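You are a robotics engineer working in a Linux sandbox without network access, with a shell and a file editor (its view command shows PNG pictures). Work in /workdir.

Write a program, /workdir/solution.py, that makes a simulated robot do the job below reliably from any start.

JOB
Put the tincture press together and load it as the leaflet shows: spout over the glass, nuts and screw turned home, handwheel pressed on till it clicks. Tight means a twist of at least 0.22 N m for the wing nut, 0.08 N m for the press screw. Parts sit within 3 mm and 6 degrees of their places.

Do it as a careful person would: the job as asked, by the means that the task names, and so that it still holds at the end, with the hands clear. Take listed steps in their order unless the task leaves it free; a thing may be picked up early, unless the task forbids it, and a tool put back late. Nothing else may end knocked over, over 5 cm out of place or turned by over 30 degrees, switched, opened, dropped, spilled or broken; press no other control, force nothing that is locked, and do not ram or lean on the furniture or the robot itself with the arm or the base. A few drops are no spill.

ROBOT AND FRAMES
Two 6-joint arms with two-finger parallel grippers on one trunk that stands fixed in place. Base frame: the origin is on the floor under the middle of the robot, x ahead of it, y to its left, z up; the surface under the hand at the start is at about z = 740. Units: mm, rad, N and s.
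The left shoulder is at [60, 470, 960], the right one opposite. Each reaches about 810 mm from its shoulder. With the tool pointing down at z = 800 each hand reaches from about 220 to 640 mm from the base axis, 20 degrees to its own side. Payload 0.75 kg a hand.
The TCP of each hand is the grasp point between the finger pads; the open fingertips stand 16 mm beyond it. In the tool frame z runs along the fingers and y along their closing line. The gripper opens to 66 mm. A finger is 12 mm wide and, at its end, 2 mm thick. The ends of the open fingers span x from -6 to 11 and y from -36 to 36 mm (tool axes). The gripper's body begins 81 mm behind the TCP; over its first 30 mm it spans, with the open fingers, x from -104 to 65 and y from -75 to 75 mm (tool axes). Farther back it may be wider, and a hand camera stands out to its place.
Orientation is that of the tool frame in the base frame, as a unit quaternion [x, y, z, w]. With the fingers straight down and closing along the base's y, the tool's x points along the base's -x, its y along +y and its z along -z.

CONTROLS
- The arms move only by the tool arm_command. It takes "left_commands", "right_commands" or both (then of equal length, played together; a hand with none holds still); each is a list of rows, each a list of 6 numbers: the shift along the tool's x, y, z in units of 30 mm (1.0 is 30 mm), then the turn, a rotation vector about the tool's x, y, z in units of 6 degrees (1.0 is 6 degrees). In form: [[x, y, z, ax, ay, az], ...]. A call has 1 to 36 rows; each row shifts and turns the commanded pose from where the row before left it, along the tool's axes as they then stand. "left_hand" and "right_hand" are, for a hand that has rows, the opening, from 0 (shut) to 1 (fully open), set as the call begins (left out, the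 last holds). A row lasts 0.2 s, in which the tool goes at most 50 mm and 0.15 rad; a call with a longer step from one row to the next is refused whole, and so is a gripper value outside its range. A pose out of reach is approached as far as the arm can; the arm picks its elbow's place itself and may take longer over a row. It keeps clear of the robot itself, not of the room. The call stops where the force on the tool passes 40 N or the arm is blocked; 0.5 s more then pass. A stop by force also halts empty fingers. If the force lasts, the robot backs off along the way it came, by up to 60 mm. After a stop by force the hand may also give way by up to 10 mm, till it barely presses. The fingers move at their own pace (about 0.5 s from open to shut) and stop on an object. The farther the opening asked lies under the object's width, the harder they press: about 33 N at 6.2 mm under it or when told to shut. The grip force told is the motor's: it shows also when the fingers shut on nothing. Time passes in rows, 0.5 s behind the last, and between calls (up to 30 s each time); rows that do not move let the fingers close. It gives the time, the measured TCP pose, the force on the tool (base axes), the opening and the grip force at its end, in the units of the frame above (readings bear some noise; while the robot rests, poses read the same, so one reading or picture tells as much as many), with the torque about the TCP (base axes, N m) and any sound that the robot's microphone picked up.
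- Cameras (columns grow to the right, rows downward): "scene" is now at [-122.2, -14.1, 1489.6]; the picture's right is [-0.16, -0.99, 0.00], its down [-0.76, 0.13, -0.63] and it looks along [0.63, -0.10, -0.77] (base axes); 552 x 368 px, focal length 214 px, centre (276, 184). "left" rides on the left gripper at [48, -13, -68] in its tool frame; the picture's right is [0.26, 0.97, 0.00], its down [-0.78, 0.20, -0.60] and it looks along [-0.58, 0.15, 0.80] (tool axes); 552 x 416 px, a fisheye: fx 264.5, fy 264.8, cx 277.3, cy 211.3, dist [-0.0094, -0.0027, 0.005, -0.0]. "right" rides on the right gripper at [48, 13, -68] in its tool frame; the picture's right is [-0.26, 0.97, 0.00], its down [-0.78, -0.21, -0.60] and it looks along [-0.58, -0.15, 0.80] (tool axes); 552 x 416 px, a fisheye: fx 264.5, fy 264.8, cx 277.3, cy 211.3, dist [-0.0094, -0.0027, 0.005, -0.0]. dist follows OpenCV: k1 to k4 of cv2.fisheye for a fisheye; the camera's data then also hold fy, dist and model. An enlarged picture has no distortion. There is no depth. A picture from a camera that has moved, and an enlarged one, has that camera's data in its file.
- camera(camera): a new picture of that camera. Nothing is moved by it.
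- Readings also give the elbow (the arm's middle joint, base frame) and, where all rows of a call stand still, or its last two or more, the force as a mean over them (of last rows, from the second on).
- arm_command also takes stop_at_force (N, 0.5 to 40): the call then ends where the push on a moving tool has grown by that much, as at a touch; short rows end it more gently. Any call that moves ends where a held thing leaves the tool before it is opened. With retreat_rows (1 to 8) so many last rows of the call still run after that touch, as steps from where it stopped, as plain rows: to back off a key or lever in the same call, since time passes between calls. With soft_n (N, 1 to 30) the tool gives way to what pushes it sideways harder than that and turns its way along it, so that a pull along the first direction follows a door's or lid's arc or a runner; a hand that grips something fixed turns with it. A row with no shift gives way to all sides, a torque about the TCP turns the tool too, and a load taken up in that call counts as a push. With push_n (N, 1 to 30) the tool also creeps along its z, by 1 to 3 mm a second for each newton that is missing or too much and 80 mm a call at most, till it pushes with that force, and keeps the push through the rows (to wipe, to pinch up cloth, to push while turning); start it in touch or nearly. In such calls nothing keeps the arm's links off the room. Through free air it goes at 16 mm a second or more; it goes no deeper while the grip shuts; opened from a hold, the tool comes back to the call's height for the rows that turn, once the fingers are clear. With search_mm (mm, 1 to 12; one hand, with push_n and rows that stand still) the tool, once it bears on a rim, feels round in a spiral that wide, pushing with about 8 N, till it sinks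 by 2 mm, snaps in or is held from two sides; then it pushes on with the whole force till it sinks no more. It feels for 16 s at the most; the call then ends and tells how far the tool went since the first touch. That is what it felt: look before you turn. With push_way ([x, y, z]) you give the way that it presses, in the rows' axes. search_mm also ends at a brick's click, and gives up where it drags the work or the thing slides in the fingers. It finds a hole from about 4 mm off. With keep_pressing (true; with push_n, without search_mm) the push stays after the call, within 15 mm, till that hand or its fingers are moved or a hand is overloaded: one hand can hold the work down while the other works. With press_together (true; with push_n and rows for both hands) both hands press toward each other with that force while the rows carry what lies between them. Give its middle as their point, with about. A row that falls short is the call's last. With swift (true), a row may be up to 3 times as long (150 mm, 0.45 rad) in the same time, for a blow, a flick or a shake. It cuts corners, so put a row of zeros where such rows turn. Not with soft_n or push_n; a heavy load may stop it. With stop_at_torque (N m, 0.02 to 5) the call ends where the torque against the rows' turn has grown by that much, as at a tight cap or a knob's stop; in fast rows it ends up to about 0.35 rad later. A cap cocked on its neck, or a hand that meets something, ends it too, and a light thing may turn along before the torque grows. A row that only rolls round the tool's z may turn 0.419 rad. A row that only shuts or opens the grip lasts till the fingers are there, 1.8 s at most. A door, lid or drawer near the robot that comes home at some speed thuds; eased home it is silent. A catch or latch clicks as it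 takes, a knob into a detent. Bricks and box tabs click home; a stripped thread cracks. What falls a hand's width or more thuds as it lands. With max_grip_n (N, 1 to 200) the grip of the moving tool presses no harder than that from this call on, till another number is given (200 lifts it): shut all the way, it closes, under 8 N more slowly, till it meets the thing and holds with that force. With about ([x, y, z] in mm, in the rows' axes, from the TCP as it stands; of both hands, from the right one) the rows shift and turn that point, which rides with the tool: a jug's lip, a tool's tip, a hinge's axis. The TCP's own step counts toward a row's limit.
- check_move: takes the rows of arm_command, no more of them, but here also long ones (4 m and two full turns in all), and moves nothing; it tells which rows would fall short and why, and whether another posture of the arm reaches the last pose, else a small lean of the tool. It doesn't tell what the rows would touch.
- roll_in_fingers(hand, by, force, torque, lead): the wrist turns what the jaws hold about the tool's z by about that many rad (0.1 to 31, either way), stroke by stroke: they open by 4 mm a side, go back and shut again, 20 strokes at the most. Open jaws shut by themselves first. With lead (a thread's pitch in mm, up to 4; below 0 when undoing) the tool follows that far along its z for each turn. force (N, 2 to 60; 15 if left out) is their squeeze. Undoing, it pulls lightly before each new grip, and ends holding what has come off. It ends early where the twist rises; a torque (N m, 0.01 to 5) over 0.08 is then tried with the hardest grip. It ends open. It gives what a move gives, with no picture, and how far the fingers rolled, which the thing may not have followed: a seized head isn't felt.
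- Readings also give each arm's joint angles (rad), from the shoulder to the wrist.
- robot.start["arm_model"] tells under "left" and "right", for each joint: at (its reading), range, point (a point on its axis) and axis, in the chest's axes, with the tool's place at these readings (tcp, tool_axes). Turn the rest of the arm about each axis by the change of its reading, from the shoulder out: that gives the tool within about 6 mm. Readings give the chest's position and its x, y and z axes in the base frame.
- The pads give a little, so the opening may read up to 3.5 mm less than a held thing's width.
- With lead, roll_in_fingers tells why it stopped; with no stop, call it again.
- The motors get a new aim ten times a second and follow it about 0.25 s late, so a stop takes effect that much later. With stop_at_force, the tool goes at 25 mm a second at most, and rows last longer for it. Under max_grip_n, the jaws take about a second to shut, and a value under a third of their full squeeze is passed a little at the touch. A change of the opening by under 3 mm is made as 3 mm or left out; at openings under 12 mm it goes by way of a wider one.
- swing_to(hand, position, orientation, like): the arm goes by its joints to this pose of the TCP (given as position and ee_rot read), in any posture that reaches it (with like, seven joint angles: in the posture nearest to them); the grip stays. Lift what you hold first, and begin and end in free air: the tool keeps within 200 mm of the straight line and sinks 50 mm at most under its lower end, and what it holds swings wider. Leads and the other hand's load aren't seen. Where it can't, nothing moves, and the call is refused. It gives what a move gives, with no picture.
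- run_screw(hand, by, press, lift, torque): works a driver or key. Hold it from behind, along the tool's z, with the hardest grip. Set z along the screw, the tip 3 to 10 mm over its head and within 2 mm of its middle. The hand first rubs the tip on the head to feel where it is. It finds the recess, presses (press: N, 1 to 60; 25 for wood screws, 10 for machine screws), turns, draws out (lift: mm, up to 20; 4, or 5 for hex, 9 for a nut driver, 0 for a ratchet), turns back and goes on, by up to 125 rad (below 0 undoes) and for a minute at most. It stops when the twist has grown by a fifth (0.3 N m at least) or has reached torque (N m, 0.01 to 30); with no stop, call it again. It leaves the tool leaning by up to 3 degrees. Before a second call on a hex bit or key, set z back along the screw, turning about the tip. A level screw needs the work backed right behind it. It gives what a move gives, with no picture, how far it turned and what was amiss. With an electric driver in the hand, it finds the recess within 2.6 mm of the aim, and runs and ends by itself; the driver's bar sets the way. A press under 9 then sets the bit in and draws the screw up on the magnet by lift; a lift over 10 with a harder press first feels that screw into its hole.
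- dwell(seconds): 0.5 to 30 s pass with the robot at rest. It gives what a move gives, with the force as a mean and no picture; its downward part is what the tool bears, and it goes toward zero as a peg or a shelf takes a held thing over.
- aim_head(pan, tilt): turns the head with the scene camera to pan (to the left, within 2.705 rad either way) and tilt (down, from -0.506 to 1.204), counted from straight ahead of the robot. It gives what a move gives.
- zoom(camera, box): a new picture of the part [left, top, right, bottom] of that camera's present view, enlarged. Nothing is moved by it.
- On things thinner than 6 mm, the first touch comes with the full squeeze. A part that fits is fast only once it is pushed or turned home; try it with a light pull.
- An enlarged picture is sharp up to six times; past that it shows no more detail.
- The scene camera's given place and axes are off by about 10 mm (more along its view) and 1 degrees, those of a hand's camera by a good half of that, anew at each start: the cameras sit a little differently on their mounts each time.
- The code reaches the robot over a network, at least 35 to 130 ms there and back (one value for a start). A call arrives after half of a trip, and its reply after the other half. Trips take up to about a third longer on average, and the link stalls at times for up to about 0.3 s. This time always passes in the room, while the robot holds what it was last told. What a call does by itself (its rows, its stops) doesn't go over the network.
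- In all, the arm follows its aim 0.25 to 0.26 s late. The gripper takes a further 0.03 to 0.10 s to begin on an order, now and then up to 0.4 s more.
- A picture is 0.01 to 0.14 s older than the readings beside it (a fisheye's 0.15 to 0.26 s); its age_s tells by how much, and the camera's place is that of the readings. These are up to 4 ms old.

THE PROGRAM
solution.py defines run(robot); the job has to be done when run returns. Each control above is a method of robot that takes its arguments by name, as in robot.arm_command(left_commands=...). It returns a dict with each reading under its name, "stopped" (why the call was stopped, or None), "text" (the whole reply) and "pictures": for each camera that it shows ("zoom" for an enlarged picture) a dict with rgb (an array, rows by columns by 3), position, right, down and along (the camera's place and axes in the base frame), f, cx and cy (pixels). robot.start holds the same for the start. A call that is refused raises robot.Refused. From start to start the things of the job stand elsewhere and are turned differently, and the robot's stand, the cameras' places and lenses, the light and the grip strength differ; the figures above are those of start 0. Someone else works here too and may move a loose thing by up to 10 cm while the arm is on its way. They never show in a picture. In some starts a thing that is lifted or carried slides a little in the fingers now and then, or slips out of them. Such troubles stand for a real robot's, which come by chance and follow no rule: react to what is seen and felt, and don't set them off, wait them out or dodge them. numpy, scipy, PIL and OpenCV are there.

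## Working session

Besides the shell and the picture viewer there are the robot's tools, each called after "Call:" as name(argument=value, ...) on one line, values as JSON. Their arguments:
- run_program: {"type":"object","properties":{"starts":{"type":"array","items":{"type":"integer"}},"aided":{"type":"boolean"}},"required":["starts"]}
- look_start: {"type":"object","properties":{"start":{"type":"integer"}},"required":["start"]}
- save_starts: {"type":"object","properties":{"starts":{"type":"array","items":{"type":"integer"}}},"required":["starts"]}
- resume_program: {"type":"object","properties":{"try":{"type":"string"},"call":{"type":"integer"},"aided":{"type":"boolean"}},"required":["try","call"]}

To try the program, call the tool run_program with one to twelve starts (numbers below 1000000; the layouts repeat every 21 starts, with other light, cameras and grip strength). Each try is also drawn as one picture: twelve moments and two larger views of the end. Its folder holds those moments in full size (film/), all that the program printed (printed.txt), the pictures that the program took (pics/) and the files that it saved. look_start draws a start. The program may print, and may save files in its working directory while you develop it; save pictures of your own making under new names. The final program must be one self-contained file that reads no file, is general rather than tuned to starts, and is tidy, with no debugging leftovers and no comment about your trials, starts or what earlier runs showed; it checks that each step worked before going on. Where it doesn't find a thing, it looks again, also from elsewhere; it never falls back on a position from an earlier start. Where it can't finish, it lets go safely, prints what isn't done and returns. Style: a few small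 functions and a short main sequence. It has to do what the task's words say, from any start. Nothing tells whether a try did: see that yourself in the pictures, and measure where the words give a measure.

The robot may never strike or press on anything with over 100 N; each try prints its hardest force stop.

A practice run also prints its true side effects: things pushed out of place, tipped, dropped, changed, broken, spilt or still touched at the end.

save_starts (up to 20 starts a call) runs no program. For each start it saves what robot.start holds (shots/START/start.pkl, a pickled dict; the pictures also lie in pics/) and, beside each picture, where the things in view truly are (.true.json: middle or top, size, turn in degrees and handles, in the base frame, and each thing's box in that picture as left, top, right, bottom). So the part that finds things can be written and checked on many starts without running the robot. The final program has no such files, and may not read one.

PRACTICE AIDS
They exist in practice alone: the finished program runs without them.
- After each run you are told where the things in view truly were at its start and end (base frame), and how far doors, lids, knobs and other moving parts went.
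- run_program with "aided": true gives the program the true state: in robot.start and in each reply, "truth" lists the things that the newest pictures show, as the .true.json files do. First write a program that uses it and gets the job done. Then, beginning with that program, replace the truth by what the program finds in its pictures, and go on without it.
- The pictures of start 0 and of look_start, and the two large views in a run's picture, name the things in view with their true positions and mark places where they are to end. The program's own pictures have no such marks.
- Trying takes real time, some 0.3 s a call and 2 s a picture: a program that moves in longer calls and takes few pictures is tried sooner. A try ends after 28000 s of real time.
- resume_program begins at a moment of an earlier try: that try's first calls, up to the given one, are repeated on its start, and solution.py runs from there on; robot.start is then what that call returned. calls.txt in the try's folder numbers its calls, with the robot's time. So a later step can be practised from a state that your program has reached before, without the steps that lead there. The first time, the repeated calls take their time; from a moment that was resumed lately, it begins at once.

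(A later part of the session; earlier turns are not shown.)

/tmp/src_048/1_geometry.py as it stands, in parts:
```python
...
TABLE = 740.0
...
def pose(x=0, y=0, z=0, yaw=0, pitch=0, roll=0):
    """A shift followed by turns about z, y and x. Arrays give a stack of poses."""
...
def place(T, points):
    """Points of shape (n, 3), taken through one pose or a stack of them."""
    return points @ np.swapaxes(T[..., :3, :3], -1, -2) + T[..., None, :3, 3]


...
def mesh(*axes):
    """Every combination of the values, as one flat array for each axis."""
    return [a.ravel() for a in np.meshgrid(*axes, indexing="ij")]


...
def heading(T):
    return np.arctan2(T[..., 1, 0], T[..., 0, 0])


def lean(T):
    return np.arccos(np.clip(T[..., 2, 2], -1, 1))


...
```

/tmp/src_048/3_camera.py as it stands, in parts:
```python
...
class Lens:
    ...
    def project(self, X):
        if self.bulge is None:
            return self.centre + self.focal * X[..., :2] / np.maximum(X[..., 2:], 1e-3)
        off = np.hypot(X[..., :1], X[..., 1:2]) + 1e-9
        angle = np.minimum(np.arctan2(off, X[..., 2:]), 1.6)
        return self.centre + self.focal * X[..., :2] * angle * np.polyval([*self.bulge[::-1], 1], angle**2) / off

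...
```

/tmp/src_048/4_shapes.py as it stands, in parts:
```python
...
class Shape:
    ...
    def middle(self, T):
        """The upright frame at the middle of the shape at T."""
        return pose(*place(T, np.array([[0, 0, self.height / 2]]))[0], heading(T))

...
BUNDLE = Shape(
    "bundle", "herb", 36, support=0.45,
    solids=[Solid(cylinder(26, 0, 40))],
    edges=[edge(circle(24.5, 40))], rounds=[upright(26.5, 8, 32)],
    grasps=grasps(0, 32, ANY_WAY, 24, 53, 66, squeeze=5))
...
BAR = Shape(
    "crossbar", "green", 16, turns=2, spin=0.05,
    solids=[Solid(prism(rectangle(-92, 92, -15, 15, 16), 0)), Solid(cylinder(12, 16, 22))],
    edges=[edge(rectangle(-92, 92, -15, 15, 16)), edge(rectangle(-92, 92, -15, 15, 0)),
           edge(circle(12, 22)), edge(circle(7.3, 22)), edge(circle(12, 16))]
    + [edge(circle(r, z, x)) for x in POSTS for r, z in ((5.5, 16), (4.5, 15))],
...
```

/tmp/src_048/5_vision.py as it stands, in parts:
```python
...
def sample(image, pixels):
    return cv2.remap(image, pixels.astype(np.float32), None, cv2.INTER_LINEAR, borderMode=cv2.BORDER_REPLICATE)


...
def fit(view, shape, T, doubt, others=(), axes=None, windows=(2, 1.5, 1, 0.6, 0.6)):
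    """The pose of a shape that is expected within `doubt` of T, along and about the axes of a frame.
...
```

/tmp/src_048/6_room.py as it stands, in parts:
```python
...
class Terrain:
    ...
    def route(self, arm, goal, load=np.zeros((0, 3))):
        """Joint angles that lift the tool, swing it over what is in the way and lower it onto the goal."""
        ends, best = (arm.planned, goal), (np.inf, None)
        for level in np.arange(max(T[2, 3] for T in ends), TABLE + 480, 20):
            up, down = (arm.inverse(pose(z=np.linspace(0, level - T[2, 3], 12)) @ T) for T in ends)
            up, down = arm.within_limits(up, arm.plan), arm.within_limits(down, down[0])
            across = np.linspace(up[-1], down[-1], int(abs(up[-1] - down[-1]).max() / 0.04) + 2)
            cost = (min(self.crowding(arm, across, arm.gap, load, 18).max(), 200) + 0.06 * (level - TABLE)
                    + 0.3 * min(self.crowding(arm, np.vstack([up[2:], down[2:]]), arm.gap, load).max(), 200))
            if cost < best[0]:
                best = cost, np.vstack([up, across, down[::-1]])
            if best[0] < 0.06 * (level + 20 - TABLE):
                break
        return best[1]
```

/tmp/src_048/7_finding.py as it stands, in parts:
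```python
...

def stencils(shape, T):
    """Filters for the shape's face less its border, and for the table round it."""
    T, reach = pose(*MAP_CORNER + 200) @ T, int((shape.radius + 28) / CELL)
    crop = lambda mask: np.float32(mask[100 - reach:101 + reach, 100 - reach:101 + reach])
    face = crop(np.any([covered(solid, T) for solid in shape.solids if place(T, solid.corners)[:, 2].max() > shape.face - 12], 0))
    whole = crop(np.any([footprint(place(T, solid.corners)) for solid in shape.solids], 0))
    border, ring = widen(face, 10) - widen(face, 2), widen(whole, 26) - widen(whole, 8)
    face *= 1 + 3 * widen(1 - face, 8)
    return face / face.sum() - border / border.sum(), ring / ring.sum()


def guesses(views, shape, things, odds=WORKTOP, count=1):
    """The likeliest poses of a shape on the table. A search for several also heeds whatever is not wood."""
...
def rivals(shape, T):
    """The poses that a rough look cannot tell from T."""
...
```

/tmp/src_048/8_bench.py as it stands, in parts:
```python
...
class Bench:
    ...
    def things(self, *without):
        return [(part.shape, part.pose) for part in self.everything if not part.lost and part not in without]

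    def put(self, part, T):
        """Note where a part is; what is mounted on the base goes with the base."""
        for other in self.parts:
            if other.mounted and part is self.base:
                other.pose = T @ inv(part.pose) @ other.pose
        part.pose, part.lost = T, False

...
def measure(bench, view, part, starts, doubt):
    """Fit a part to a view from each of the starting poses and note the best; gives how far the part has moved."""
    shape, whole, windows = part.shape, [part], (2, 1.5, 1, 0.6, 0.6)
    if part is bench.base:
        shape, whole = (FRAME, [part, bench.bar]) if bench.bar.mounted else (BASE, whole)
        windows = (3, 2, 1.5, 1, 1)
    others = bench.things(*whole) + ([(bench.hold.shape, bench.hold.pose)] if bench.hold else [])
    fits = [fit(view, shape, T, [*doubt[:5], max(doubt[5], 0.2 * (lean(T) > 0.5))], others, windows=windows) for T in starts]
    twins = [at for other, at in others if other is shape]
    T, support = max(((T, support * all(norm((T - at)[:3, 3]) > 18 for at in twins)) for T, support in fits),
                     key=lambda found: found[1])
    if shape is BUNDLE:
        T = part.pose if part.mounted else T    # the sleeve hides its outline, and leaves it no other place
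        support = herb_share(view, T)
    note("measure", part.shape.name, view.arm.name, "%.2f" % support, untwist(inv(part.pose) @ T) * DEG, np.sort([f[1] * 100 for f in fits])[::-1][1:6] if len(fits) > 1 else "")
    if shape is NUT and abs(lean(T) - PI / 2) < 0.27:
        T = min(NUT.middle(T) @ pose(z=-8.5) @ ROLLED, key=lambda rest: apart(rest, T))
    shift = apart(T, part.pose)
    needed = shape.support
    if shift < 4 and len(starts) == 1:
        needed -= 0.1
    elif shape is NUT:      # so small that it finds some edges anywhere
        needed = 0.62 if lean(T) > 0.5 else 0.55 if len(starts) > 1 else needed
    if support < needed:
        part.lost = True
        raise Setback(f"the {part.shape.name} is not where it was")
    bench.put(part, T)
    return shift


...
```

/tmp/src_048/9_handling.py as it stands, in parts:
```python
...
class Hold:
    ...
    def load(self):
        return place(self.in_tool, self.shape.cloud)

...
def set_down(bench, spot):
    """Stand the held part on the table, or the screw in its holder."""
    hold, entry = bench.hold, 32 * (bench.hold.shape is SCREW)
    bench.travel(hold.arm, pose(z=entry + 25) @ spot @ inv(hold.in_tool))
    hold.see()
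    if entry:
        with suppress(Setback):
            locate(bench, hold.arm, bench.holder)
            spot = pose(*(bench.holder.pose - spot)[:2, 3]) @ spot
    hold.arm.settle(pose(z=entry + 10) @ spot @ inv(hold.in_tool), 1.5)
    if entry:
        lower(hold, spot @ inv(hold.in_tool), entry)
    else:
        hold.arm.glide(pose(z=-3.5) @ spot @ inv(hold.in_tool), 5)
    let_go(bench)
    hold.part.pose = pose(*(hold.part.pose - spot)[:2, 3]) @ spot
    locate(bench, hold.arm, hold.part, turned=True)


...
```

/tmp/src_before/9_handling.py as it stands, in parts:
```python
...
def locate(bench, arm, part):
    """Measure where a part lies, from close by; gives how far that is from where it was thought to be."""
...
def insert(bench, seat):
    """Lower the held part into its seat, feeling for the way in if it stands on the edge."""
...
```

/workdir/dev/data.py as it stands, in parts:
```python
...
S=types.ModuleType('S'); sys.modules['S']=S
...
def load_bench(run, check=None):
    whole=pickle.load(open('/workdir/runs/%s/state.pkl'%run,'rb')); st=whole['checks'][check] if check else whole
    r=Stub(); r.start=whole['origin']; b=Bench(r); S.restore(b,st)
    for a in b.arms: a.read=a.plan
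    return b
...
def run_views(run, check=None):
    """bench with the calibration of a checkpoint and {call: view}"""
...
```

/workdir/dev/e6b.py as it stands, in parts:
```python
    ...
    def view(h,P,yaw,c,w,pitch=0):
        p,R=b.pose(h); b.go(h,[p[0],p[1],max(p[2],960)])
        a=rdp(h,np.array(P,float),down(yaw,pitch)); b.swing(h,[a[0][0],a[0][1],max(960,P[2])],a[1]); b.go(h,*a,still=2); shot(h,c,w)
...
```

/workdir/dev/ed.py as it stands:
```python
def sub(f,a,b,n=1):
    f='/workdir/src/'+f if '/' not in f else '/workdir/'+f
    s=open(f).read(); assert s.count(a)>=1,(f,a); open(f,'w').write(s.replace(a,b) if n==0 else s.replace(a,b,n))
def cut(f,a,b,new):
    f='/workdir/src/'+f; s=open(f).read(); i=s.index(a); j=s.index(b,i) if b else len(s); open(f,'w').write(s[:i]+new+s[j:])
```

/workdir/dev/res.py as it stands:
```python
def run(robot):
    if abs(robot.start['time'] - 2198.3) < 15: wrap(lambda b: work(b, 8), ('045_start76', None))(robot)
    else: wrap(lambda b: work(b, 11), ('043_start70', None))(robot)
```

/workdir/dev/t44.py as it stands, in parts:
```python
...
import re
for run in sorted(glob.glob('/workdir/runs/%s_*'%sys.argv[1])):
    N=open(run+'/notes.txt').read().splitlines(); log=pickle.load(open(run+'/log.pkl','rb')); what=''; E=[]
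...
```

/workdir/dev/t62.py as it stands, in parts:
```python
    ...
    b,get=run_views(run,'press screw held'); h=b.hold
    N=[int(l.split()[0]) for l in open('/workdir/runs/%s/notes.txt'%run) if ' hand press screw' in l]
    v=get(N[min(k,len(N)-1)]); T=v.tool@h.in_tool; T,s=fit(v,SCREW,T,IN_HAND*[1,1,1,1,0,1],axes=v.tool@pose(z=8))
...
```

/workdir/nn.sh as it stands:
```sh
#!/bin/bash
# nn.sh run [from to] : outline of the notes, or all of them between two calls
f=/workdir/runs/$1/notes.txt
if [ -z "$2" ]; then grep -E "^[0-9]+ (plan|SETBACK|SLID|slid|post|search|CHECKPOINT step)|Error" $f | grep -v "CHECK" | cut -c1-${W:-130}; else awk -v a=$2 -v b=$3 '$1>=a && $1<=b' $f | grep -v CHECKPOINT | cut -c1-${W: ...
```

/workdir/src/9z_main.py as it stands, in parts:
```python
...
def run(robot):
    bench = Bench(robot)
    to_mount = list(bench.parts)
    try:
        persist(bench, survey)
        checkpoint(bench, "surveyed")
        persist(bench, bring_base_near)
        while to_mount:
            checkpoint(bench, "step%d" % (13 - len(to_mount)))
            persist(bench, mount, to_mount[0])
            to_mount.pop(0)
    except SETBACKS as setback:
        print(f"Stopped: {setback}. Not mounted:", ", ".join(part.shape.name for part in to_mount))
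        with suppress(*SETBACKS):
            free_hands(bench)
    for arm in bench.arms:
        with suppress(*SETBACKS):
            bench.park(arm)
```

View /workdir/pics/a.png

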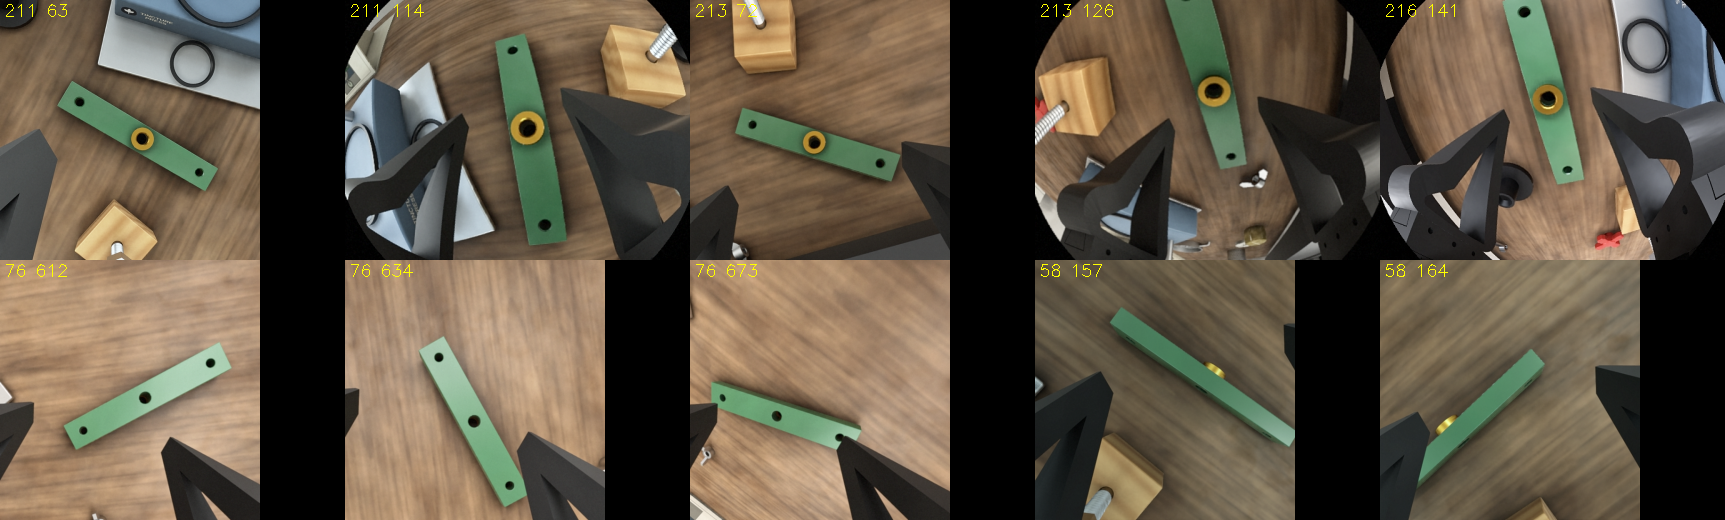

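```bash
cd /workdir && python3 - <<'E'
import sys; sys.path.insert(0,'dev')
from ed import *
sub('7_finding.py','def stencils(','''def bare_on_top(view, T):
    """Whether the crossbar at T shows green where, if it lay right side up, its brass bushing would be."""
    body = place(T, BAR.solids[0].corners)
    top = pose(*body[:, :2].mean(0), body[:, 2].max(), heading(T))
    points = np.transpose(mesh((-10.5, -9, 9, 10.5), (-4, 0, 4), [0]))
    red, green, _ = sample(view.rgb, view.project(place(inv(view.pose) @ top, points))[None])[0].T
    return np.mean(green > 1.1 * red) > 0.7


def stencils(''')
cut('8_bench.py','    shape, whole, windows = part.shape','    if part is bench.base:\n        shape, whole','''    def plausible(T):
        if part is bench.bar and len(starts) > 1:
            return lean(T) < 0.5 or bare_on_top(view, T)
        return all(norm((T - at)[:3, 3]) > 18 for other, at in others if other is shape)

    shape, whole, windows = part.shape, [part], (2, 1.5, 1, 0.6, 0.6)
''')
cut('8_bench.py','    twins = [','    if shape is BUNDLE:','''    T, support = max(((T, support * plausible(T)) for T, support in fits), key=lambda found: found[1])
''')
E
cat > dev/t78.py <<'E'
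from data import *
import re
S.note=lambda *a: None
def test(run,calls=None,T0=None):
    b,get=run_views(run,'surveyed'); bar=b.bar
    if calls is None:
        calls=[int(l.split()[0]) for l in open('/workdir/runs/%s/notes.txt'%run) if ' measure crossbar' in l][:1]
    T0=bar.pose if T0 is None else T0; T0=pose(*BAR.middle(T0)[:2,3],TABLE,heading(T0))
    for c in calls:
        v=get(c); b.put(bar,T0); st=rivals(BAR,T0)
        fs=[fit(v,BAR,T,[7,7,3,.008,.008,.2 if lean(T)>.5 else .06],b.things(bar)) for T in st]
        def sh(T):
            body=place(T,BAR.solids[0].corners); top=pose(*body[:,:2].mean(0),body[:,2].max(),heading(T)); P=np.transpose(mesh((-10.5,-9,9,10.5),(-4,0,4),[0]))
            r,g,_=sample(v.rgb,v.project(place(inv(v.pose)@top,P))[None])[0].T; return np.mean(g>1.1*r)
        try: measure(b,v,bar,st,[7,7,3,.008,.008,.06]); res='lean %.2f'%lean(bar.pose)
        except Setback: res='none'
        print(run,c,res,np.array([f[1] for f in fs]),np.array([sh(f[0]) for f in fs]),flush=True)
if sys.argv[1]=='x':
    test('045_start76',[612,634,673],pose(443.6,365.7,TABLE,np.radians(110.6)))
    b=load_bench('040_start58'); print(b.bar.pose[:3,3])
    b,get=run_views('040_start58','surveyed')
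    for c in (157,164):
        v=get(c); print(v.pose[:3,3])
        for g in guesses([v],BAR,[]): test('040_start58',[c],g)
else:
    for r in sorted(glob.glob('/workdir/runs/%s_*'%sys.argv[1])): test(os.path.basename(r))
E
cd dev; (python3 t78.py 048 > /tmp/o1 2>&1; python3 t78.py x >> /tmp/o1 2>&1) & (python3 t78.py 045 > /tmp/o2 2>&1; python3 t78.py 043 >> /tmp/o2 2>&1); wait; cat /tmp/o1 /tmp/o2; tail -25 ../runs/048_start211/notes.txt | cut -c1-170
```

```text
048_start211 63 lean 0.00 [0.82 0.97 0.53 0.62] [0.   0.   0.58 0.67]
048_start213 72 lean 0.00 [0.74 0.91 0.33 0.32] [0.   0.   0.5  0.42]
048_start216 66 lean 0.00 [0.68 0.7  0.41 0.34] [0.   0.   0.42 0.58]
048_start220 72 lean 0.00 [0.79 0.99 0.64 0.39] [0.   0.   0.42 0.5 ]
048_start221 58 lean 0.00 [0.75 0.97 0.67 0.47] [0.   0.   0.58 0.42]
048_start224 58 lean 0.00 [0.73 0.96 0.52 0.61] [0.   0.   0.42 0.58]
048_start225 74 lean 0.01 [0.77 0.95 0.28 0.7 ] [0.  0.  0.5 0.5]
048_start227 62 lean 0.00 [0.76 0.96 0.26 0.32] [0.   0.   0.5  0.42]
048_start228 60 lean 0.00 [0.71 0.99 0.55 0.62] [0.   0.   0.42 0.42]
048_start229 57 lean 0.00 [0.72 0.96 0.38 0.17] [0.   0.   0.42 0.5 ]
045_start76 612 lean 3.14 [0.47 1.   0.65 0.57] [1. 1. 1. 1.]
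045_start76 634 lean 3.14 [0.44 0.98 0.29 0.26] [1. 1. 1. 1.]
045_start76 673 lean 3.14 [0.46 1.   0.27 0.31] [1. 1. 1. 1.]
[ 654.61 -195.15  737.67]
[ 642.73 -198.84  957.94]
040_start58 157 lean 1.57 [0.19 0.43 0.91 0.64] [0.67 0.67 1.   1.  ]
[ 653.91 -263.29  942.75]
040_start58 164 lean 1.57 [0.22 0.5  0.97 0.57] [0.83 0.67 1.   1.  ]
045_start121 65 lean 0.00 [0.72 0.77 0.41 0.29] [0.   0.   0.58 0.58]
045_start72 71 lean 0.00 [0.67 0.96 0.29 0.4 ] [0.   0.17 0.08 0.42]
045_start75 60 lean 0.00 [0.77 1.   0.34 0.39] [0.   0.   0.42 0.5 ]
045_start76 58 lean 0.00 [0.7  0.92 0.49 0.25] [0.   0.   0.5  0.33]
045_start83 65 lean 0.00 [0.73 0.92 0.18 0.36] [0.   0.   0.5  0.33]
045_start86 73 lean 0.00 [0.63 0.96 0.5  0.31] [0.   0.   0.58 0.58]
045_start88 58 lean 0.00 [0.71 0.92 0.29 0.23] [0.   0.   0.58 0.58]
045_start89 68 lean 0.00 [0.82 0.99 0.67 0.54] [0.   0.   0.58 0.58]
045_start91 59 lean 0.00 [0.67 0.81 0.41 0.38] [0.   0.   0.42 0.58]
045_start92 64 lean 0.00 [0.72 0.87 0.43 0.37] [0.   0.   0.67 0.42]
043_start100 67 lean 0.00 [0.77 0.99 0.5  0.57] [0.   0.   0.58 0.58]
043_start56 58 lean 0.00 [0.76 0.95 0.49 0.3 ] [0.   0.   0.42 0.  ]
043_start61 59 lean 0.00 [0.85 0.94 0.41 0.39] [0.   0.   0.58 0.5 ]
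043_start63 60 none [0.53 0.75 0.46 0.25] [0.   0.   0.42 0.33]
043_start65 70 lean 0.00 [0.83 0.95 0.37 0.29] [0.   0.   0.5  0.42]
043_start67 60 lean 0.00 [0.79 0.94 0.2  0.65] [0.   0.   0.5  0.58]
043_start68 68 lean 0.00 [0.75 0.92 0.52 0.69] [0.   0.   0.58 0.58]
043_start69 67 lean 0.00 [0.65 0.86 0.58 0.31] [0.   0.   0.42 0.33]
043_start70 61 lean 0.00 [0.66 0.91 0.58 0.31] [0.   0.   0.5  0.42]
043_start71 66 lean 0.00 [0.7  0.87 0.5  0.4 ] [0.   0.   0.42 0.58]
  File "solution.py", line 1912, in persist
    find_lost(bench)
    ~~~~~~~~~^^^^^^^
  File "solution.py", line 1177, in find_lost
    find(bench, part)
    ~~~~^^^^^^^^^^^^^
  File "solution.py", line 1167, in find
    if inspect(bench, part, guess):
       ~~~~~~~^^^^^^^^^^^^^^^^^^^^
  File "solution.py", line 1126, in inspect
    arm = bench.go_over(part.shape.middle(guess)[:3, 3], (170 + part.shape.height, 450), 0.8, bench.arms)
  File "solution.py", line 1036, in go_over
    self.travel(arm, arm.forward(q))
    ~~~~~~~~~~~^^^^^^^^^^^^^^^^^^^^^
  File "solution.py", line 998, in travel
    self.swing(arm, goal)
    ~~~~~~~~~~^^^^^^^^^^^
  File "solution.py", line 1002, in swing
    arm.fly(arm.rows(self.terrain().route(arm, goal, load), 40))
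            ~~~~~~~~^^^^^^^^^^^^^^^^^^^^^^^^^^^^^^^^^^^^^^^^^^^
  File "solution.py", line 179, in rows
    path, aims = np.vstack([self.plan, path - self.offsets]), [self.aim]
                                       ~~~~~^~~~~~~~~~~~~~
TypeError: unsupported operand type(s) for -: 'NoneType' and 'float'
```

```bash
cd /workdir && python3 - <<'E'
import sys; sys.path.insert(0,'dev')
from ed import *
sub('7_finding.py','1.1 * red) > 0.7','1.1 * red) > 0.85')
E
cd dev; python3 - <<'E'
import pickle,glob
for r in sorted(glob.glob('/workdir/runs/048_*')):
    log=pickle.load(open(r+'/log.pkl','rb'))
    for i,(n,kw,o) in enumerate(log):
        if o.get('stopped') and 'limit' in o['stopped']: print(r[-3:],i,o['stopped'][:90])
E
python3 lg.py 048_start211 119 131 | cut -c1-160; python3 lg.py 048_start224 98 109 | cut -c1-160; grep -E "hand crossbar" ../runs/048_start211/notes.txt | head -3;  grep -E "hand crossbar" ../runs/048_start224/notes.txt | head -3
```

```text
211 319 stopped in row 19 (left hand): the force on the tool passed its limit at 44 N (the reading
213 649 stopped in row 17 (right hand): the force on the tool passed its limit at 46 N (the readin
220 169 stopped in row 8 (right hand): the force on the tool passed its limit at 44 N (the reading
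221 1057 stopped in row 11 (left hand): the force on the tool passed its limit at 43 N (the reading
229 464 stopped in row 25 (right hand): the force on the tool passed its limit at 45 N (the readin
229 580 stopped in row 3 (right hand): the force on the tool passed its limit at 41 N (the reading
119 r 5 path 21  t 388.8 [ 409.3 -116.5  754.8] [-1.8 -4.3  3.1] 54.4  
120 r 3 path 0 {'max_grip_n': 200, 'right_hand': 0.0} t 390.3 [ 409.2 -115.9  754.6] [-1.5 -4.7  2. ] 29.4  
121 r 9 path 52  t 392.7 [ 406.  -120.6  793.1] [ 3.3  6.1 -7.9] 29.4  
123 r 27 path 507  t 399.0 [ 326.  -113.9  868.6] [1.  1.8 0.6] 29.4  
125 r 10 path 33  t 401.8 [ 329.6 -111.8  856.8] [ 0.9  0.9 -0.2] 29.4  
126 r 10 path 50  t 404.4 [ 330.5 -110.9  859.1] [ 1.4 -0.3  0.6] 29.4  
127 r 6 path 14  t 406.2 [ 329.8 -110.7  849. ] [-0.7 -2.1  5.1] 29.4  
128 r 4 path 12  t 407.6 [ 329.2 -110.1  850.1] [ 1.9  0.6 -3.5] 29.4  
129 r 3 path 0 {'max_grip_n': 200, 'right_hand': 0.8181818181818182} t 409.0 [ 328.8 -110.2  850.5] [ 2.6  1.7 -2.4] 53.8  
130 r 7 path 52  t 411.1 [ 329.2 -109.4  896.6] [ 0.2  0.  -3.6] 53.8  
98 l 5 path 21  t 368.5 [533.8 151.  754.7] [-4.7  4.2  3.6] 53.8  
99 l 3 path 0 {'max_grip_n': 200, 'left_hand': 0.0} t 369.9 [533.9 150.7 754.8] [-5.8  5.1  3.3] 29.6  
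100 l 9 path 54  t 372.2 [531.  153.4 793.2] [ 5.6 -6.1 -8.1] 29.6  
102 l 23 path 410  t 378.3 [400.1 151.6 860.1] [ 0.9 -1.7 -0.5] 29.6  
104 l 10 path 33  t 381.6 [404.1 151.1 846.9] [ 2.1 -0.7 -0.4] 29.6  
105 l 6 path 14  t 383.4 [404.3 150.9 839.3] [-1.9  2.8  7.1] 29.6  
106 l 5 path 16  t 385.0 [404.1 151.  839.4] [ 3.2 -2.4 -3.5] 29.6  
107 l 3 path 0 {'max_grip_n': 200, 'left_hand': 0.8181818181818182} t 386.4 [403.9 151.  839.5] [ 9.2 -3.4 -1.9] 53.4  
108 l 7 path 50  t 388.5 [404.  151.  886.1] [ 3.7 -1.2 -2.3] 53.4  
122 hand crossbar 1.00 gap 29.4 [ 0.1 -0.3  1.2 -0.1  0.2 -0.3]
124 hand crossbar 1.00 gap 29.4 [-1.6 -0.3  3.4  0.   1.3 -0.1]
209 hand crossbar 0.79 gap 21.8 [-1.1  0.1  1.4 -0.7  0.2 -0.2]
101 hand crossbar 0.61 gap 29.6 [-3.9 -0.1 -2.4 -0.2  2.  -0.2]
103 hand crossbar 0.68 gap 29.6 [-0.4 -0.2  0.   0.2 -0.2 -0.6]
119 hand crossbar 0.90 gap 29.6 [-6.2 -0.7  8.4 -2.9 13.8  2.9]
```

```bash
cd /workdir; for s in 211 213 216 220 221 224 225 227 228 229; do echo "== $s"; grep -E "SETBACK" runs/048_start$s/notes.txt | cut -c1-110 | awk '{k=$0; sub(/^[0-9]+ /,"",k); if(k!=p) print; p=k}'; done
```

```text
== 211
139 SETBACK the crossbar is not where it was 
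271 SETBACK the right arm was stopped: stopped in row 23 (right hand): the held thing left the tool; the comma
307 SETBACK the crossbar is not where it was 
405 SETBACK the wing nut is not in the hand as it should be 
436 SETBACK the crossbar is not where it was 
781 SETBACK the left arm was stopped: stopped in row 8 (left hand): the held thing left the tool; the commande
1135 SETBACK the press screw is not where it was 
1190 SETBACK the press screw cannot be found 
== 213
152 SETBACK the crossbar is not in the hand as it should be 
209 SETBACK the wing nut is not where it was 
243 SETBACK the crossbar is not where it was 
305 SETBACK the wing nut is not where it was 
327 SETBACK the wing nut has slid in the hand 
578 SETBACK the plate did not go into its place 
615 SETBACK the crossbar is not where it was 
== 216
184 SETBACK the crossbar is not where it was 
271 SETBACK the crossbar cannot be found 
369 SETBACK the wing nut is not where it was 
405 SETBACK the crossbar is not where it was 
679 SETBACK the crossbar is not in the hand as it should be 
724 SETBACK the base is not where it was 
764 SETBACK the crossbar is not where it was 
807 SETBACK the crossbar cannot be found 
817 SETBACK the crossbar is not where it was 
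925 SETBACK the crossbar cannot be found 
972 SETBACK the crossbar is not where it was 
979 SETBACK no hand can take the crossbar there 
== 220
156 SETBACK the crossbar is not where it was 
210 SETBACK the wing nut is not where it was 
485 SETBACK no hand can take the crossbar there 
== 221
120 SETBACK the crossbar is not in the hand as it should be 
199 SETBACK the wing nut is not where it was 
264 SETBACK the crossbar has slid in the hand 
391 SETBACK the crossbar does not get to its place 
541 SETBACK the crossbar is not where it was 
591 SETBACK the crossbar cannot be found 
690 SETBACK the left arm is at the end of its reach 
786 SETBACK the pan did not go into its place 
944 SETBACK the crossbar is not where it was 
== 224
119 SETBACK the crossbar has slid in the hand 
449 SETBACK no hand can take the crossbar there 
== 225
220 SETBACK the bundle is not where it was 
308 SETBACK the crossbar is not where it was 
327 SETBACK the crossbar has slid in the hand 
343 SETBACK the crossbar is not where it was 
732 SETBACK the crossbar has slid in the hand 
752 SETBACK the crossbar is not where it was 
== 227
117 SETBACK the wing nut has slid in the hand 
179 SETBACK the wing nut is not in the hand as it should be 
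485 SETBACK the base is not where it was 
918 SETBACK the press screw does not come tight 
1436 SETBACK the press screw is not where it was 
1489 SETBACK the press screw cannot be found 
1510 SETBACK no hand can take the press screw there 
== 228
376 SETBACK the crossbar is not where it was 
612 SETBACK the base is not where it was 
1036 SETBACK the press screw does not come tight 
== 229
103 SETBACK the wing nut has slid in the hand 
139 SETBACK the wing nut is not where it was 
452 SETBACK the crossbar is not where it was 
495 SETBACK the crossbar is not in the hand as it should be 
855 SETBACK the wing nut has slipped between the fingers 
```

```bash
cd /workdir; export W=135; ./nn.sh 048_start213 185 335 | grep -E "nut" | grep -vE "^[0-9]+ (at|off)"; echo; ./nn.sh 048_start216 340 385| grep -E "nut"; echo; ./nn.sh 048_start220 180 222| grep -E "nut"; echo;  ./nn.sh 048_start221 170 210| grep -E "nut"; echo; ./nn.sh 048_start229 80 150| grep -E "nut"
```

```text
206 plan wing nut right [254.6 -13.9] goal [ 274.  -120.   743.3] cost 19+20+18 tilt 0.65
209 measure wing nut right 0.00 [-0.  0.  0.  0. -0. -0.] 
209 SETBACK the wing nut is not where it was 
216 measure wing nut right 0.16 [  42.3    5.2    5.1   -4.8 -152.2   45.3] [11.5 10.1  9.9  7.7  7.6]
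222 measure wing nut right 0.84 [-1.2 -0.3  0.1  0.1  6.8  0.5] [82.  77.4 53.5 47.6 30.2]
222 measure wing nut right 0.82 [ 0.   0.  -0.   0.1  0.   0.4] 
250 plan wing nut left [285.5  44.9]  [294.  -10.2 748.5] cost 9+8+65 tilt 0.00
254 measure wing nut left 0.84 [ 2.2 -0.2 -0.5 -0.3 -0.5 18.3] 
257 measure wing nut left 0.89 [-0.1 -0.2 -0.5 -0.3 -0.   0.6] 
261 hand wing nut 0.89 gap 10.8 [-2.  -0.3  1.9  0.1 18.9 -0.3]
263 hand wing nut 0.94 gap 10.8 [-1.8 -0.4  1.6  0.3 19.4 -0.5]
269 measure wing nut left 0.81 [  2.1  -0.6   0.    0.7   1.  -17.6] [80.7 63.2 33.7 30.3 25.1]
269 plan wing nut right [293.   -9.4]  [ 326.8 -138.6  748.5] cost 8+8+65 tilt 0.01
273 measure wing nut right 0.86 [-1.8  0.8 -0.8 -0.6  0.1 -0.4] 
275 measure wing nut right 0.80 [ 0.5 -1.1 -0.6 -0.5  0.1 -0.2] 
279 hand wing nut 0.97 gap 10.8 [ 1.3  0.4 -1.9  0.4  0.3 -0.9]
281 hand wing nut 0.88 gap 10.8 [ 1.7  0.7 -2.7 -0.   1.2 -0.9]
287 measure wing nut right 0.82 [ 2.8  1.5  2.8 -1.9 -0.9 -0.8] [66.1 40.  33.3 27.8 27.6]
287 plan wing nut right [ 321.5 -135.8] goal [ 314.  -140.   744.4] cost 13+25+24 tilt 0.45
290 measure wing nut right 0.93 [ 0.7 -1.2 -0.5 -0.9  0.5 -0.7] 
292 measure wing nut right 0.88 [-0.1 -0.6 -0.1 -0.2  0.1  0.5] 
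296 hand wing nut 0.89 gap 38.6 [ 0.9  0.3  0.5  1.4 -0.1  0.6]
298 hand wing nut 0.87 gap 38.6 [ 1.   0.3  0.4  0.5 -0.1 -0.3]
305 measure wing nut right 0.52 [ -2.3   2.4  -6.3 -27.1 -20.4 -71.4] [51.8 51.5 51.5 49.7 39.7]
305 SETBACK the wing nut is not where it was 
314 measure wing nut left 0.59 [ -0.9   3.4  -6.9 -27.2 -19.6 -69.7] [57.6 56.7 55.5 54.  29.7]
314 measure wing nut left 0.61 [-0.   0.   0.1  0.   0.1  0. ] 
314 plan wing nut right [201. -77.]  [238.4  60.1 748.5] cost 24+16+61 tilt 0.55
320 measure wing nut right 0.84 [ 0.7 -0.4 -1.8 -0.6 -0.3 -0.2] 
323 measure wing nut right 0.81 [-0.1  0.5  0.2 -0.3 -0.1 -0.2] 
327 hand wing nut 0.57 gap 10.5 [ 0.4  0.6  3.7 -0.6 24.8  0.6]
327 SETBACK the wing nut has slid in the hand 
329 hand wing nut 0.66 gap 10.5 [ 0.4  0.4  4.  -0.9 25.8  1.2]

340 hand wing nut 0.83 gap 10.8 [-0.2  0.4  1.5  0.   3.1  0.1]
346 measure wing nut left 0.78 [ 0.   1.   0.8  0.1 -1.3 -5.5] [77.7 72.4 49.4 47.8 31. ]
346 plan wing nut left [356.6 126.4] goal [320.  316.  741.7] cost 16+19+6 tilt 0.65
349 measure wing nut left 0.78 [ 0.3 -0.9 -0.9  0.3  0.1  1.3] 
352 measure wing nut left 0.81 [-0.4  0.1 -0.1  0.3  0.   1.1] 
356 hand wing nut 0.93 gap 38.5 [0.1 0.3 0.9 0.7 0.2 0.3]
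358 hand wing nut 0.89 gap 38.5 [ 0.2 -0.   0.7 -1.  -0.  -0.6]
364 measure wing nut left 0.65 [  1.8   0.9  -2.  -11.8  -0.    1.6] [64.8 63.3 62.7 59.9 55.7]
364 plan wing nut right [ 220.6 -254.7]  [ 304.7 -242.2  748.5] cost 15+14+76 tilt 0.35
369 measure wing nut right 0.08 [-4.1  8.9 21.1 -0.1 -2.4  0.9] 
369 SETBACK the wing nut is not where it was 
376 measure wing nut right 0.20 [ 11.8 -11.3  42.2  -2.5 126.4 125.9] [19.2 19.1 12.8 12.7 12.1]
382 measure wing nut right 0.94 [ -2.7   2.7   0.7  -0.2   4.7 -18.5] [79.6 60.3 37.8 33.9 27.6]
382 measure wing nut right 0.93 [-0.2  0.6 -0.   0.1 -0.1 -1.3] 

191 plan wing nut right [343.2  23.8] goal [ 262.  -338.   744.4] cost 13+26+6 tilt 0.30
194 measure wing nut right 0.90 [ 1.9 -2.2 -1.5  0.1  0.2 -0.7] 
197 measure wing nut right 0.88 [-0.1 -0.   0.1  0.1  0.  -0.3] 
201 hand wing nut 0.89 gap 38.2 [ 1.3  4.7 -3.2 17.4 -0.6 -5.3]
203 hand wing nut 0.84 gap 38.2 [ 1.3  4.8 -3.2 17.5 -0.5 -5.2]
210 measure wing nut right 0.52 [  1.3  -0.5  -3.6 -28.8  15.3  54.6] [44.7 44.4 43.3 41.9 40.6]
210 SETBACK the wing nut is not where it was 
217 measure wing nut right 0.64 [  0.9  -1.1  -3.2 -29.   15.3  54.2] [62.  61.4 59.  57.5 47.7]
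217 measure wing nut right 0.64 [-0.   0.   0.2  0.   0.   0.1] 

174 plan wing nut right [ 398. -339.] goal [ 422.  -336.   743.3] cost 16+20+1 tilt 0.65
177 measure wing nut right 0.85 [ 0.6 -2.6  0.4  0.4 -0.2  3.1] 
181 measure wing nut right 0.90 [ 0.  -0.4  0.   0.4 -0.   2.9] 
185 hand wing nut 0.92 gap 39.8 [ 0.7  0.2 -0.   0.1  0.8 -0.2]
187 hand wing nut 0.82 gap 39.8 [ 0.5 -0.1  0.5 -0.9  1.9 -0.7]
194 measure wing nut right 0.59 [  1.   -0.3  -2.7   0.1  35.4 174.7] [58.7 57.9 55.6 50.3 30.9]
194 plan wing nut right [ 311.5 -320.3] goal [ 368.  -296.   741.7] cost 13+20+2 tilt 0.45
196 measure wing nut right 0.75 [-18.2  -2.1  -4.4  -0.1   2.5  -6.1] 
199 measure wing nut right 0.00 [ 0.  0.  0. -0.  0.  0.] 
199 SETBACK the wing nut is not where it was 
206 measure wing nut right 0.12 [-30.8   3.7  -3.8  34.3  30.5   0.7] [8.8 8.2 7.8 7.8 7.1]

92 plan wing nut right [ 539.2 -220.4] goal [ 510.  -360.   744.4] cost 11+29+21 tilt 0.20
96 measure wing nut right 0.85 [-0.5 -3.7  0.4  0.1  0.3 -0.9] 
99 measure wing nut right 0.85 [-0.1  0.5 -0.   0.1  0.3 -1.2] 
103 hand wing nut 0.91 gap 37.8 [-1.6  2.4  0.7 17.4 -0.6 -3.9]
103 SETBACK the wing nut has slid in the hand 
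105 hand wing nut 0.83 gap 37.8 [-1.3  2.6  0.4 17.9 -0.9 -4.2]
112 measure wing nut right 0.80 [ 1.8 -0.6 -0.8  1.3 -0.1  0.4] [74.9 52.9 37.4 34.3 32.2]
117 plan wing nut right [ 557.5 -243.6] goal [ 548.  -308.   744.4] cost 21+27+19 tilt 0.45
120 measure wing nut right 0.82 [ 0.2 -0.2  0.1 -0.  -0.4  0.9] 
124 measure wing nut right 0.82 [-0.  -0.8 -0.2  0.2  0.3  0.3] 
128 hand wing nut 0.79 gap 38.4 [ 1.8  0.2  0.1  0.8 -0.6  0.1]
130 hand wing nut 0.75 gap 38.4 [ 1.8  0.   0.2  0.3 -1.1 -0.3]
139 measure wing nut right 0.52 [  -0.5    2.4   -4.2   -0.8  -49.  -171.3] [51.3 50.5 47.1 31.7 30.6]
139 SETBACK the wing nut is not where it was 
146 measure wing nut right 0.67 [  -0.2    1.2   -5.6   -1.4  -47.9 -170.7] [66.5 66.5 64.9 64.5 55.6]
146 measure wing nut right 0.67 [ 0.  -0.   0.1 -0.1 -0.1 -0.1] 
146 plan wing nut right [ 389.7 -325.7] goal [ 480.  -340.   744.4] cost 20+46+5 tilt 0.10
150 measure wing nut right 0.91 [ 1.2 -2.  -1.  -0.  -0.1  0.4] 
```

```bash
cd /workdir; export W=135; ./nn.sh 048_start221 672 800 | grep -vE "^[0-9]+ (at|off)" | tail -42; echo; ./nn.sh 048_start213 555 600 | grep -vE "^[0-9]+ (at|off)"; echo; ./nn.sh 048_start229 825 875
```

```text
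711 measure pan left 0.91 [-1.8 -0.8 -0.1 -0.1  0.3  0.3] 
714 measure pan left 0.92 [-0.1 -0.1  0.  -0.1  0.1 -0. ] 
718 hand pan 0.98 gap 3.2 [-4.6  0.1 -2.3  0.7  0.4 -0.9]
721 hand pan 0.98 gap 3.1 [-5.3  0.3 -2.3  1.8  4.1 -2.2]
722 measure base left 0.84 [ 0.2  0.1  0.  -0.1 -0.1 -0.1] 
722 SETBACK the left arm is at the end of its reach 
725 hand pan 0.98 gap 3.1 [-5.4  0.4 -2.1  1.8  4.8 -2.2]
732 measure pan left 0.83 [ 0.6 -0.2  0.2  0.  -0.  -6.7] 
737 SITS pan [445.2  50.4   0.4 108. ] -54.4
737 plan pan left [492.6 267.3]  [272. -36. 740.] cost 0+5+49 tilt 0.00
741 measure pan left 0.63 [ 0.5  0.3 -0.2  0.   0.1 -0.7] 
744 measure pan left 0.66 [-0.1  0.1 -0.9 -0.   0.  -1.6] 
748 hand pan 0.81 gap 3.1 [ 1.2 -0.1 -0.1  0.2  0.3 -2.1]
750 hand pan 0.94 gap 3.1 [ 2.1  0.  -0.5 -0.1  0.3 -3.1]
757 measure pan left 0.83 [ 0.2 -0.3  0.9 -0.3  0.  -2.3] 
757 plan pan right [272.5 -36.8] goal [ 394.9 -166.9  796.7] cost 15+9+0 tilt 0.40
761 measure pan right 0.72 [-1.4  0.4 -2.3 -0.1  0.2  1.6] 
763 measure pan right 0.78 [-0.1  0.3 -0.2 -0.   0.  -1. ] 
767 hand pan 0.82 gap 3.2 [ 1.8 -0.6 -0.7 -0.5  0.7  1.9]
769 hand pan 0.86 gap 3.2 [ 2.7 -1.2 -0.5 -1.3  1.8  4. ]
770 measure base right 0.58 [ 0.1  0.4 -1.3 -0.  -0.  -0.2] 
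773 hand pan 0.82 gap 3.2 [ 4.9 -1.7  0.3 -2.5  2.9  7.2]
774 measure base right 0.60 [ 0.  -0.1 -0.1 -0.   0.1 -0.1] 
776 hand pan 0.94 gap 3.2 [ 5.9 -1.   0.3 -2.1  1.7  7.5]
777 measure base right 0.61 [-0.2  0.2 -0.   0.1  0.1  0. ] 
778 depth -2.1 [0.4 1.3 0.6] [-4.1 -5.3  1.2]
782 measure base right 0.67 [ 0.1 -0.6  0.2 -0.   0.   0. ] 
783 measure pan right 0.73 [-0.3  0.4 -0.1 -0.2  0.   6.3] 
783 SITS pan [0.9 0.4 0.3 6.2] 0.4
785 measure base right 0.86 [-0.   0.  -0.3  0.  -0.2 -0.2] 
786 measure pan right 0.90 [-0.3  0.5  0.4 -0.  -0.1 -0. ] 
786 measure pan right 0.90 [ 0.  -0.   0.  -0.  -0.1  0. ] 
786 SITS pan [0.6 0.8 0.2 6.2] 0.8
786 SETBACK the pan did not go into its place 
791 SITS pan [0.6 0.8 0.2 6.2] 0.8
793 measure base right 0.81 [-0.3  0.1  0.1  0.   0.   0. ] 
794 measure pan right 0.89 [ 0.1 -0.2  0.1 -0.1 -0.   0. ] 
794 measure pan right 0.90 [ 0.  -0.  -0.  -0.1 -0.  -0. ] 
794 SITS pan [0.7 0.9 0.4 6.2] 0.9
794 plan pan right [ 395.6 -166.6] goal [ 395.  -167.1  795.3] cost 10+3+0 tilt 0.01
797 measure pan right 0.87 [ 0.6  0.7 -1.5 -0.3  0.1 -0.2] 
799 measure pan right 0.78 [-0.2 -0.9  0.5  0.   0.1 -0. ] 

557 measure plate right 0.78 [ 0.2 -0.2  0.6 -0.   0.   0. ] 
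561 hand plate 0.80 gap 22.4 [ 1.4 -0.  -0.6 -0.2  0.2  0.6]
563 hand plate 0.81 gap 22.4 [ 1.5  0.1 -0.8 -0.2  0.2  0.5]
564 measure base right 0.85 [-1.2  1.   0.5  0.2 -0.2  0.1] 
566 hand plate 0.75 gap 22.4 [ 1.6  0.1 -0.9 -0.5  0.2  0.3]
567 measure base right 0.83 [-0.  -0.  -0.1  0.1 -0.1 -0.1] 
568 depth 8.0 [-1.   1.6 13. ] [1.7 4.1 9.2]
569 search [-0.4  4.2 -0.1] [-2.  -2.   0.3] : [0.4, 2.2, -14.2]
570 depth -2.5 [1.  1.  0.1] [-4.5 -7.7  2.5]
574 measure base right 0.84 [ 0.3  0.1  0.1 -0.  -0.   0. ] 
575 measure plate right 0.87 [ 2.1  0.9 -0.3  0.3 -0.1 -0. ] 
575 SITS plate [ 3.6 -0.2  0.1  0. ] -0.2
577 measure base right 0.85 [-0.1 -0.7  0.2 -0.   0.1  0. ] 
578 measure plate right 0.94 [ 0.  -0.2 -0.3 -0.2  0.1  0. ] 
578 measure plate right 0.96 [-0.1 -0.1 -0.1 -0.2  0.2  0. ] 
578 SITS plate [ 3.8 -0.5  0.5  0. ] -0.5
578 SETBACK the plate did not go into its place 
583 SITS plate [ 3.8 -0.5  0.5  0. ] -0.5
586 measure base left 0.75 [ 0.4 -0.1  0.2 -0.3  0.2 -0. ] 
587 measure plate left 1.00 [-0.3 -0.1  0.2  0.  -0.1 -0. ] 
587 measure plate left 1.00 [ 0.  -0.   0.  -0.  -0.1 -0. ] 
587 SITS plate [ 3.9 -0.3  0.5  0. ] -0.3
587 plan plate left [289.6  56. ] goal [290.6  52.1 850.4] cost 0+0+0 tilt 0.01
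590 measure plate left 0.58 [-0.2 -0.1 -1.   0.3 -0.2  0. ] 
592 measure plate left 0.73 [ 0.1 -0.  -0.5  0.2  0.   0. ] 
596 hand plate 0.82 gap 22.7 [ 0.8  0.2  0.2 -0.1 -0.9  0.3]
598 hand plate 0.81 gap 22.7 [ 0.8  0.2  0.1 -0.1 -1.   0.4]
599 measure base left 0.79 [ 0.6 -0.3 -0.9  0.   0.1 -0. ] 

826 turn 9 [-0.7  0.5  0.3] roll 1.997 aim 1.996 [5.1 5.9 9. ] tq 0.09 gap 38.4 t 2100.4 
832 turn 10 [-0.9  1.3 -0.9] roll 2.000 aim 1.997 [2.1 0.  4.4] tq 0.07 gap 38.4 t 2122.0 
835 turn 11 [-3.1  1.3 -2.2] roll 1.000 aim 0.993 [-0.9 -0.8  0.2] tq -0.11 gap 14.7 t 2132.9 stopped in row 20 (right hand): the held 
836 more [339.5 -29.4 952.2] roll 1.007 aim 1.013 [2.2 4.7 1.6] tq 0.09 gap 14.7 t 2134.3 
837 more [339.5 -29.4 952.2] roll 1.025 aim 1.033 [1.4 4.7 2.5] tq 0.11 gap 14.7 t 2135.7 
838 more [339.7 -29.1 952.2] roll 1.042 aim 1.053 [2.8 5.5 2.6] tq 0.10 gap 14.7 t 2137.1 
839 more [339.7 -29.1 952.2] roll 1.068 aim 1.073 [2.4 4.1 1.4] tq 0.11 gap 14.7 t 2138.5 
840 more [339.5 -29.5 951.6] roll 1.084 aim 1.093 [3.2 4.1 1.3] tq 0.12 gap 14.7 t 2139.9 
841 more [338.9 -29.1 951.6] roll 1.107 aim 1.113 [-1.1 -2.2  0. ] tq 0.11 gap 14.7 t 2141.3 
842 more [339.2 -28.8 951.6] roll 1.122 aim 1.133 [5.4 7.9 4.6] tq 0.16 gap 14.7 t 2142.7 
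843 more [338.6 -28.9 951.6] roll 1.148 aim 1.153 [-2.5 -2.  -0.7] tq 0.10 gap 14.7 t 2144.1 
844 more [338.8 -28.6 951.6] roll 1.169 aim 1.173 [2.8 5.5 2.2] tq 0.11 gap 14.7 t 2145.5 
845 more [339.2 -28.8 951.6] roll 1.192 aim 1.193 [0.3 1.5 0.4] tq 0.14 gap 14.7 t 2146.9 
846 more [338.6 -28.9 951.6] roll 1.201 aim 1.213 [0.5 1.8 0. ] tq 0.12 gap 14.7 t 2148.3 
847 more [339.2 -28.8 951.6] roll 1.227 aim 1.233 [1.5 2.  0.7] tq 0.13 gap 14.7 t 2149.7 
848 more [339.4 -28.9 951.6] roll 1.243 aim 1.253 [1.  1.3 0. ] tq 0.09 gap 14.7 t 2151.1 
849 more [338.8 -28.6 951.6] roll 1.265 aim 1.273 [ 0.5  2.2 -0.3] tq 0.10 gap 14.7 t 2152.5 
850 more [339.2 -28.8 952.6] roll 1.288 aim 1.293 [3.3 6.2 1. ] tq 0.10 gap 14.7 t 2153.8 
851 more [339.4 -28.9 952.7] roll 1.302 aim 1.313 [3.4 5.9 1.7] tq 0.11 gap 14.7 t 2155.2 
852 more [339.4 -28.9 952.7] roll 1.328 aim 1.333 [ 0.7  1.3 -0.1] tq 0.09 gap 14.7 t 2156.7 
853 more [338.8 -28.6 952.7] roll 1.347 aim 1.353 [0.5 0.  0.1] tq 0.09 gap 14.7 t 2158.0 
854 more [338.8 -28.6 952.7] roll 1.368 aim 1.373 [ 3.5  5.  -0.1] tq 0.09 gap 14.7 t 2159.4 
855 more [338.7 -28.1 952.7] roll 1.389 aim 1.393 [-4.8 -5.9 -0.2] tq 0.11 gap 14.7 t 2161.0 
855 SETBACK the wing nut has slipped between the fingers 
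862 measure base right 0.79 [ 1.   1.3 -0.2  0.3 -0.2 -0.6] 
863 measure wing nut right 0.62 [ -0.3   2.4   1.5   0.1   0.2 115. ] [59.9 59.3 35.5 32.8 28.8]
863 measure wing nut right 0.70 [-0.   0.1  0.4  0.3 -0.   0.2] 
863 SITS wing nut [ 0.4 -6.   1.1  0. ] 2.0
863 SITS wing nut [ 0.4 -6.   1.1  0. ] 2.0
866 measure wing nut right 0.65 [-0.9 -0.4 -2.2 -0.3  0.2  0.3] 
870 measure wing nut right 0.72 [ 0.1  0.1 -0.4 -0.4  0.1  0.1] 
871 at [ 0.4 -0.1  3.   0.   0.2 -0.2] [-2.4 -3.2  0.4]
872 turn 0 [-0.7 -1.  -3.6] roll -0.117 aim -0.115 [-4.2 -6.6 -4.6] tq -0.23 gap 38.7 t 2197.4 stopped in row 6 (right hand): the torqu
873 more [340.3 -30.2 950.6] roll -0.117 aim -0.095 [-4.1 -6.1 -5.8] tq 0.13 gap 38.7 t 2198.8 
874 more [340.3 -30.2 950.6] roll -0.101 aim -0.075 [-2.4 -3.8 -2.2] tq 0.23 gap 38.7 t 2200.2 
875 more [340.  -30.5 950.6] roll -0.084 aim -0.055 [-1.8 -4.1 -2.3] tq 0.23 gap 38.7 t 2201.6 
```

```bash
cd /workdir && python3 - <<'E'
import sys; sys.path.insert(0,'dev')
from ed import *
sub('6_room.py','''        for level in np.arange(max(T[2, 3] for T in ends), TABLE + 480, 20):''','''        lowest = max(T[2, 3] for T in ends)
        for level in np.arange(lowest, max(TABLE + 480, lowest + 1), 20):''')
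sub('9_handling.py','    locate(bench, hold.arm, hold.part, turned=True)','    locate(bench, hold.arm, hold.part, turned=hold.part is not bench.bar)')
E
./build.sh note.py tell.py all.py; cd dev; python3 - <<'E'
import pickle,glob
# what met the tool at the force stops of 048
for r,i in (('211',319),('213',649),('220',169),('221',1057),('229',464),('229',580)):
    log=pickle.load(open('/workdir/runs/048_start%s/log.pkl'%r,'rb')); o=log[i][2]; h='left' if 'left hand' in o['stopped'] else 'right'
    print(r,i,h,o[h+'_position'],o[h+'_finger_gap'])
    L=[l.strip()[:130] for l in open('/workdir/runs/048_start%s/notes.txt'%r) if l.split()[0].isdigit() and i-14<=int(l.split()[0])<=i+2]
    print('   '+'\n   '.join(L[-4:]))
E
```

```text
2027 solution.py
211 319 left [324.0, 330.2, 939.5] 65.6Traceback (most recent call last):
  File "<stdin>", line 6, in <module>
IndexError: list index out of range
```

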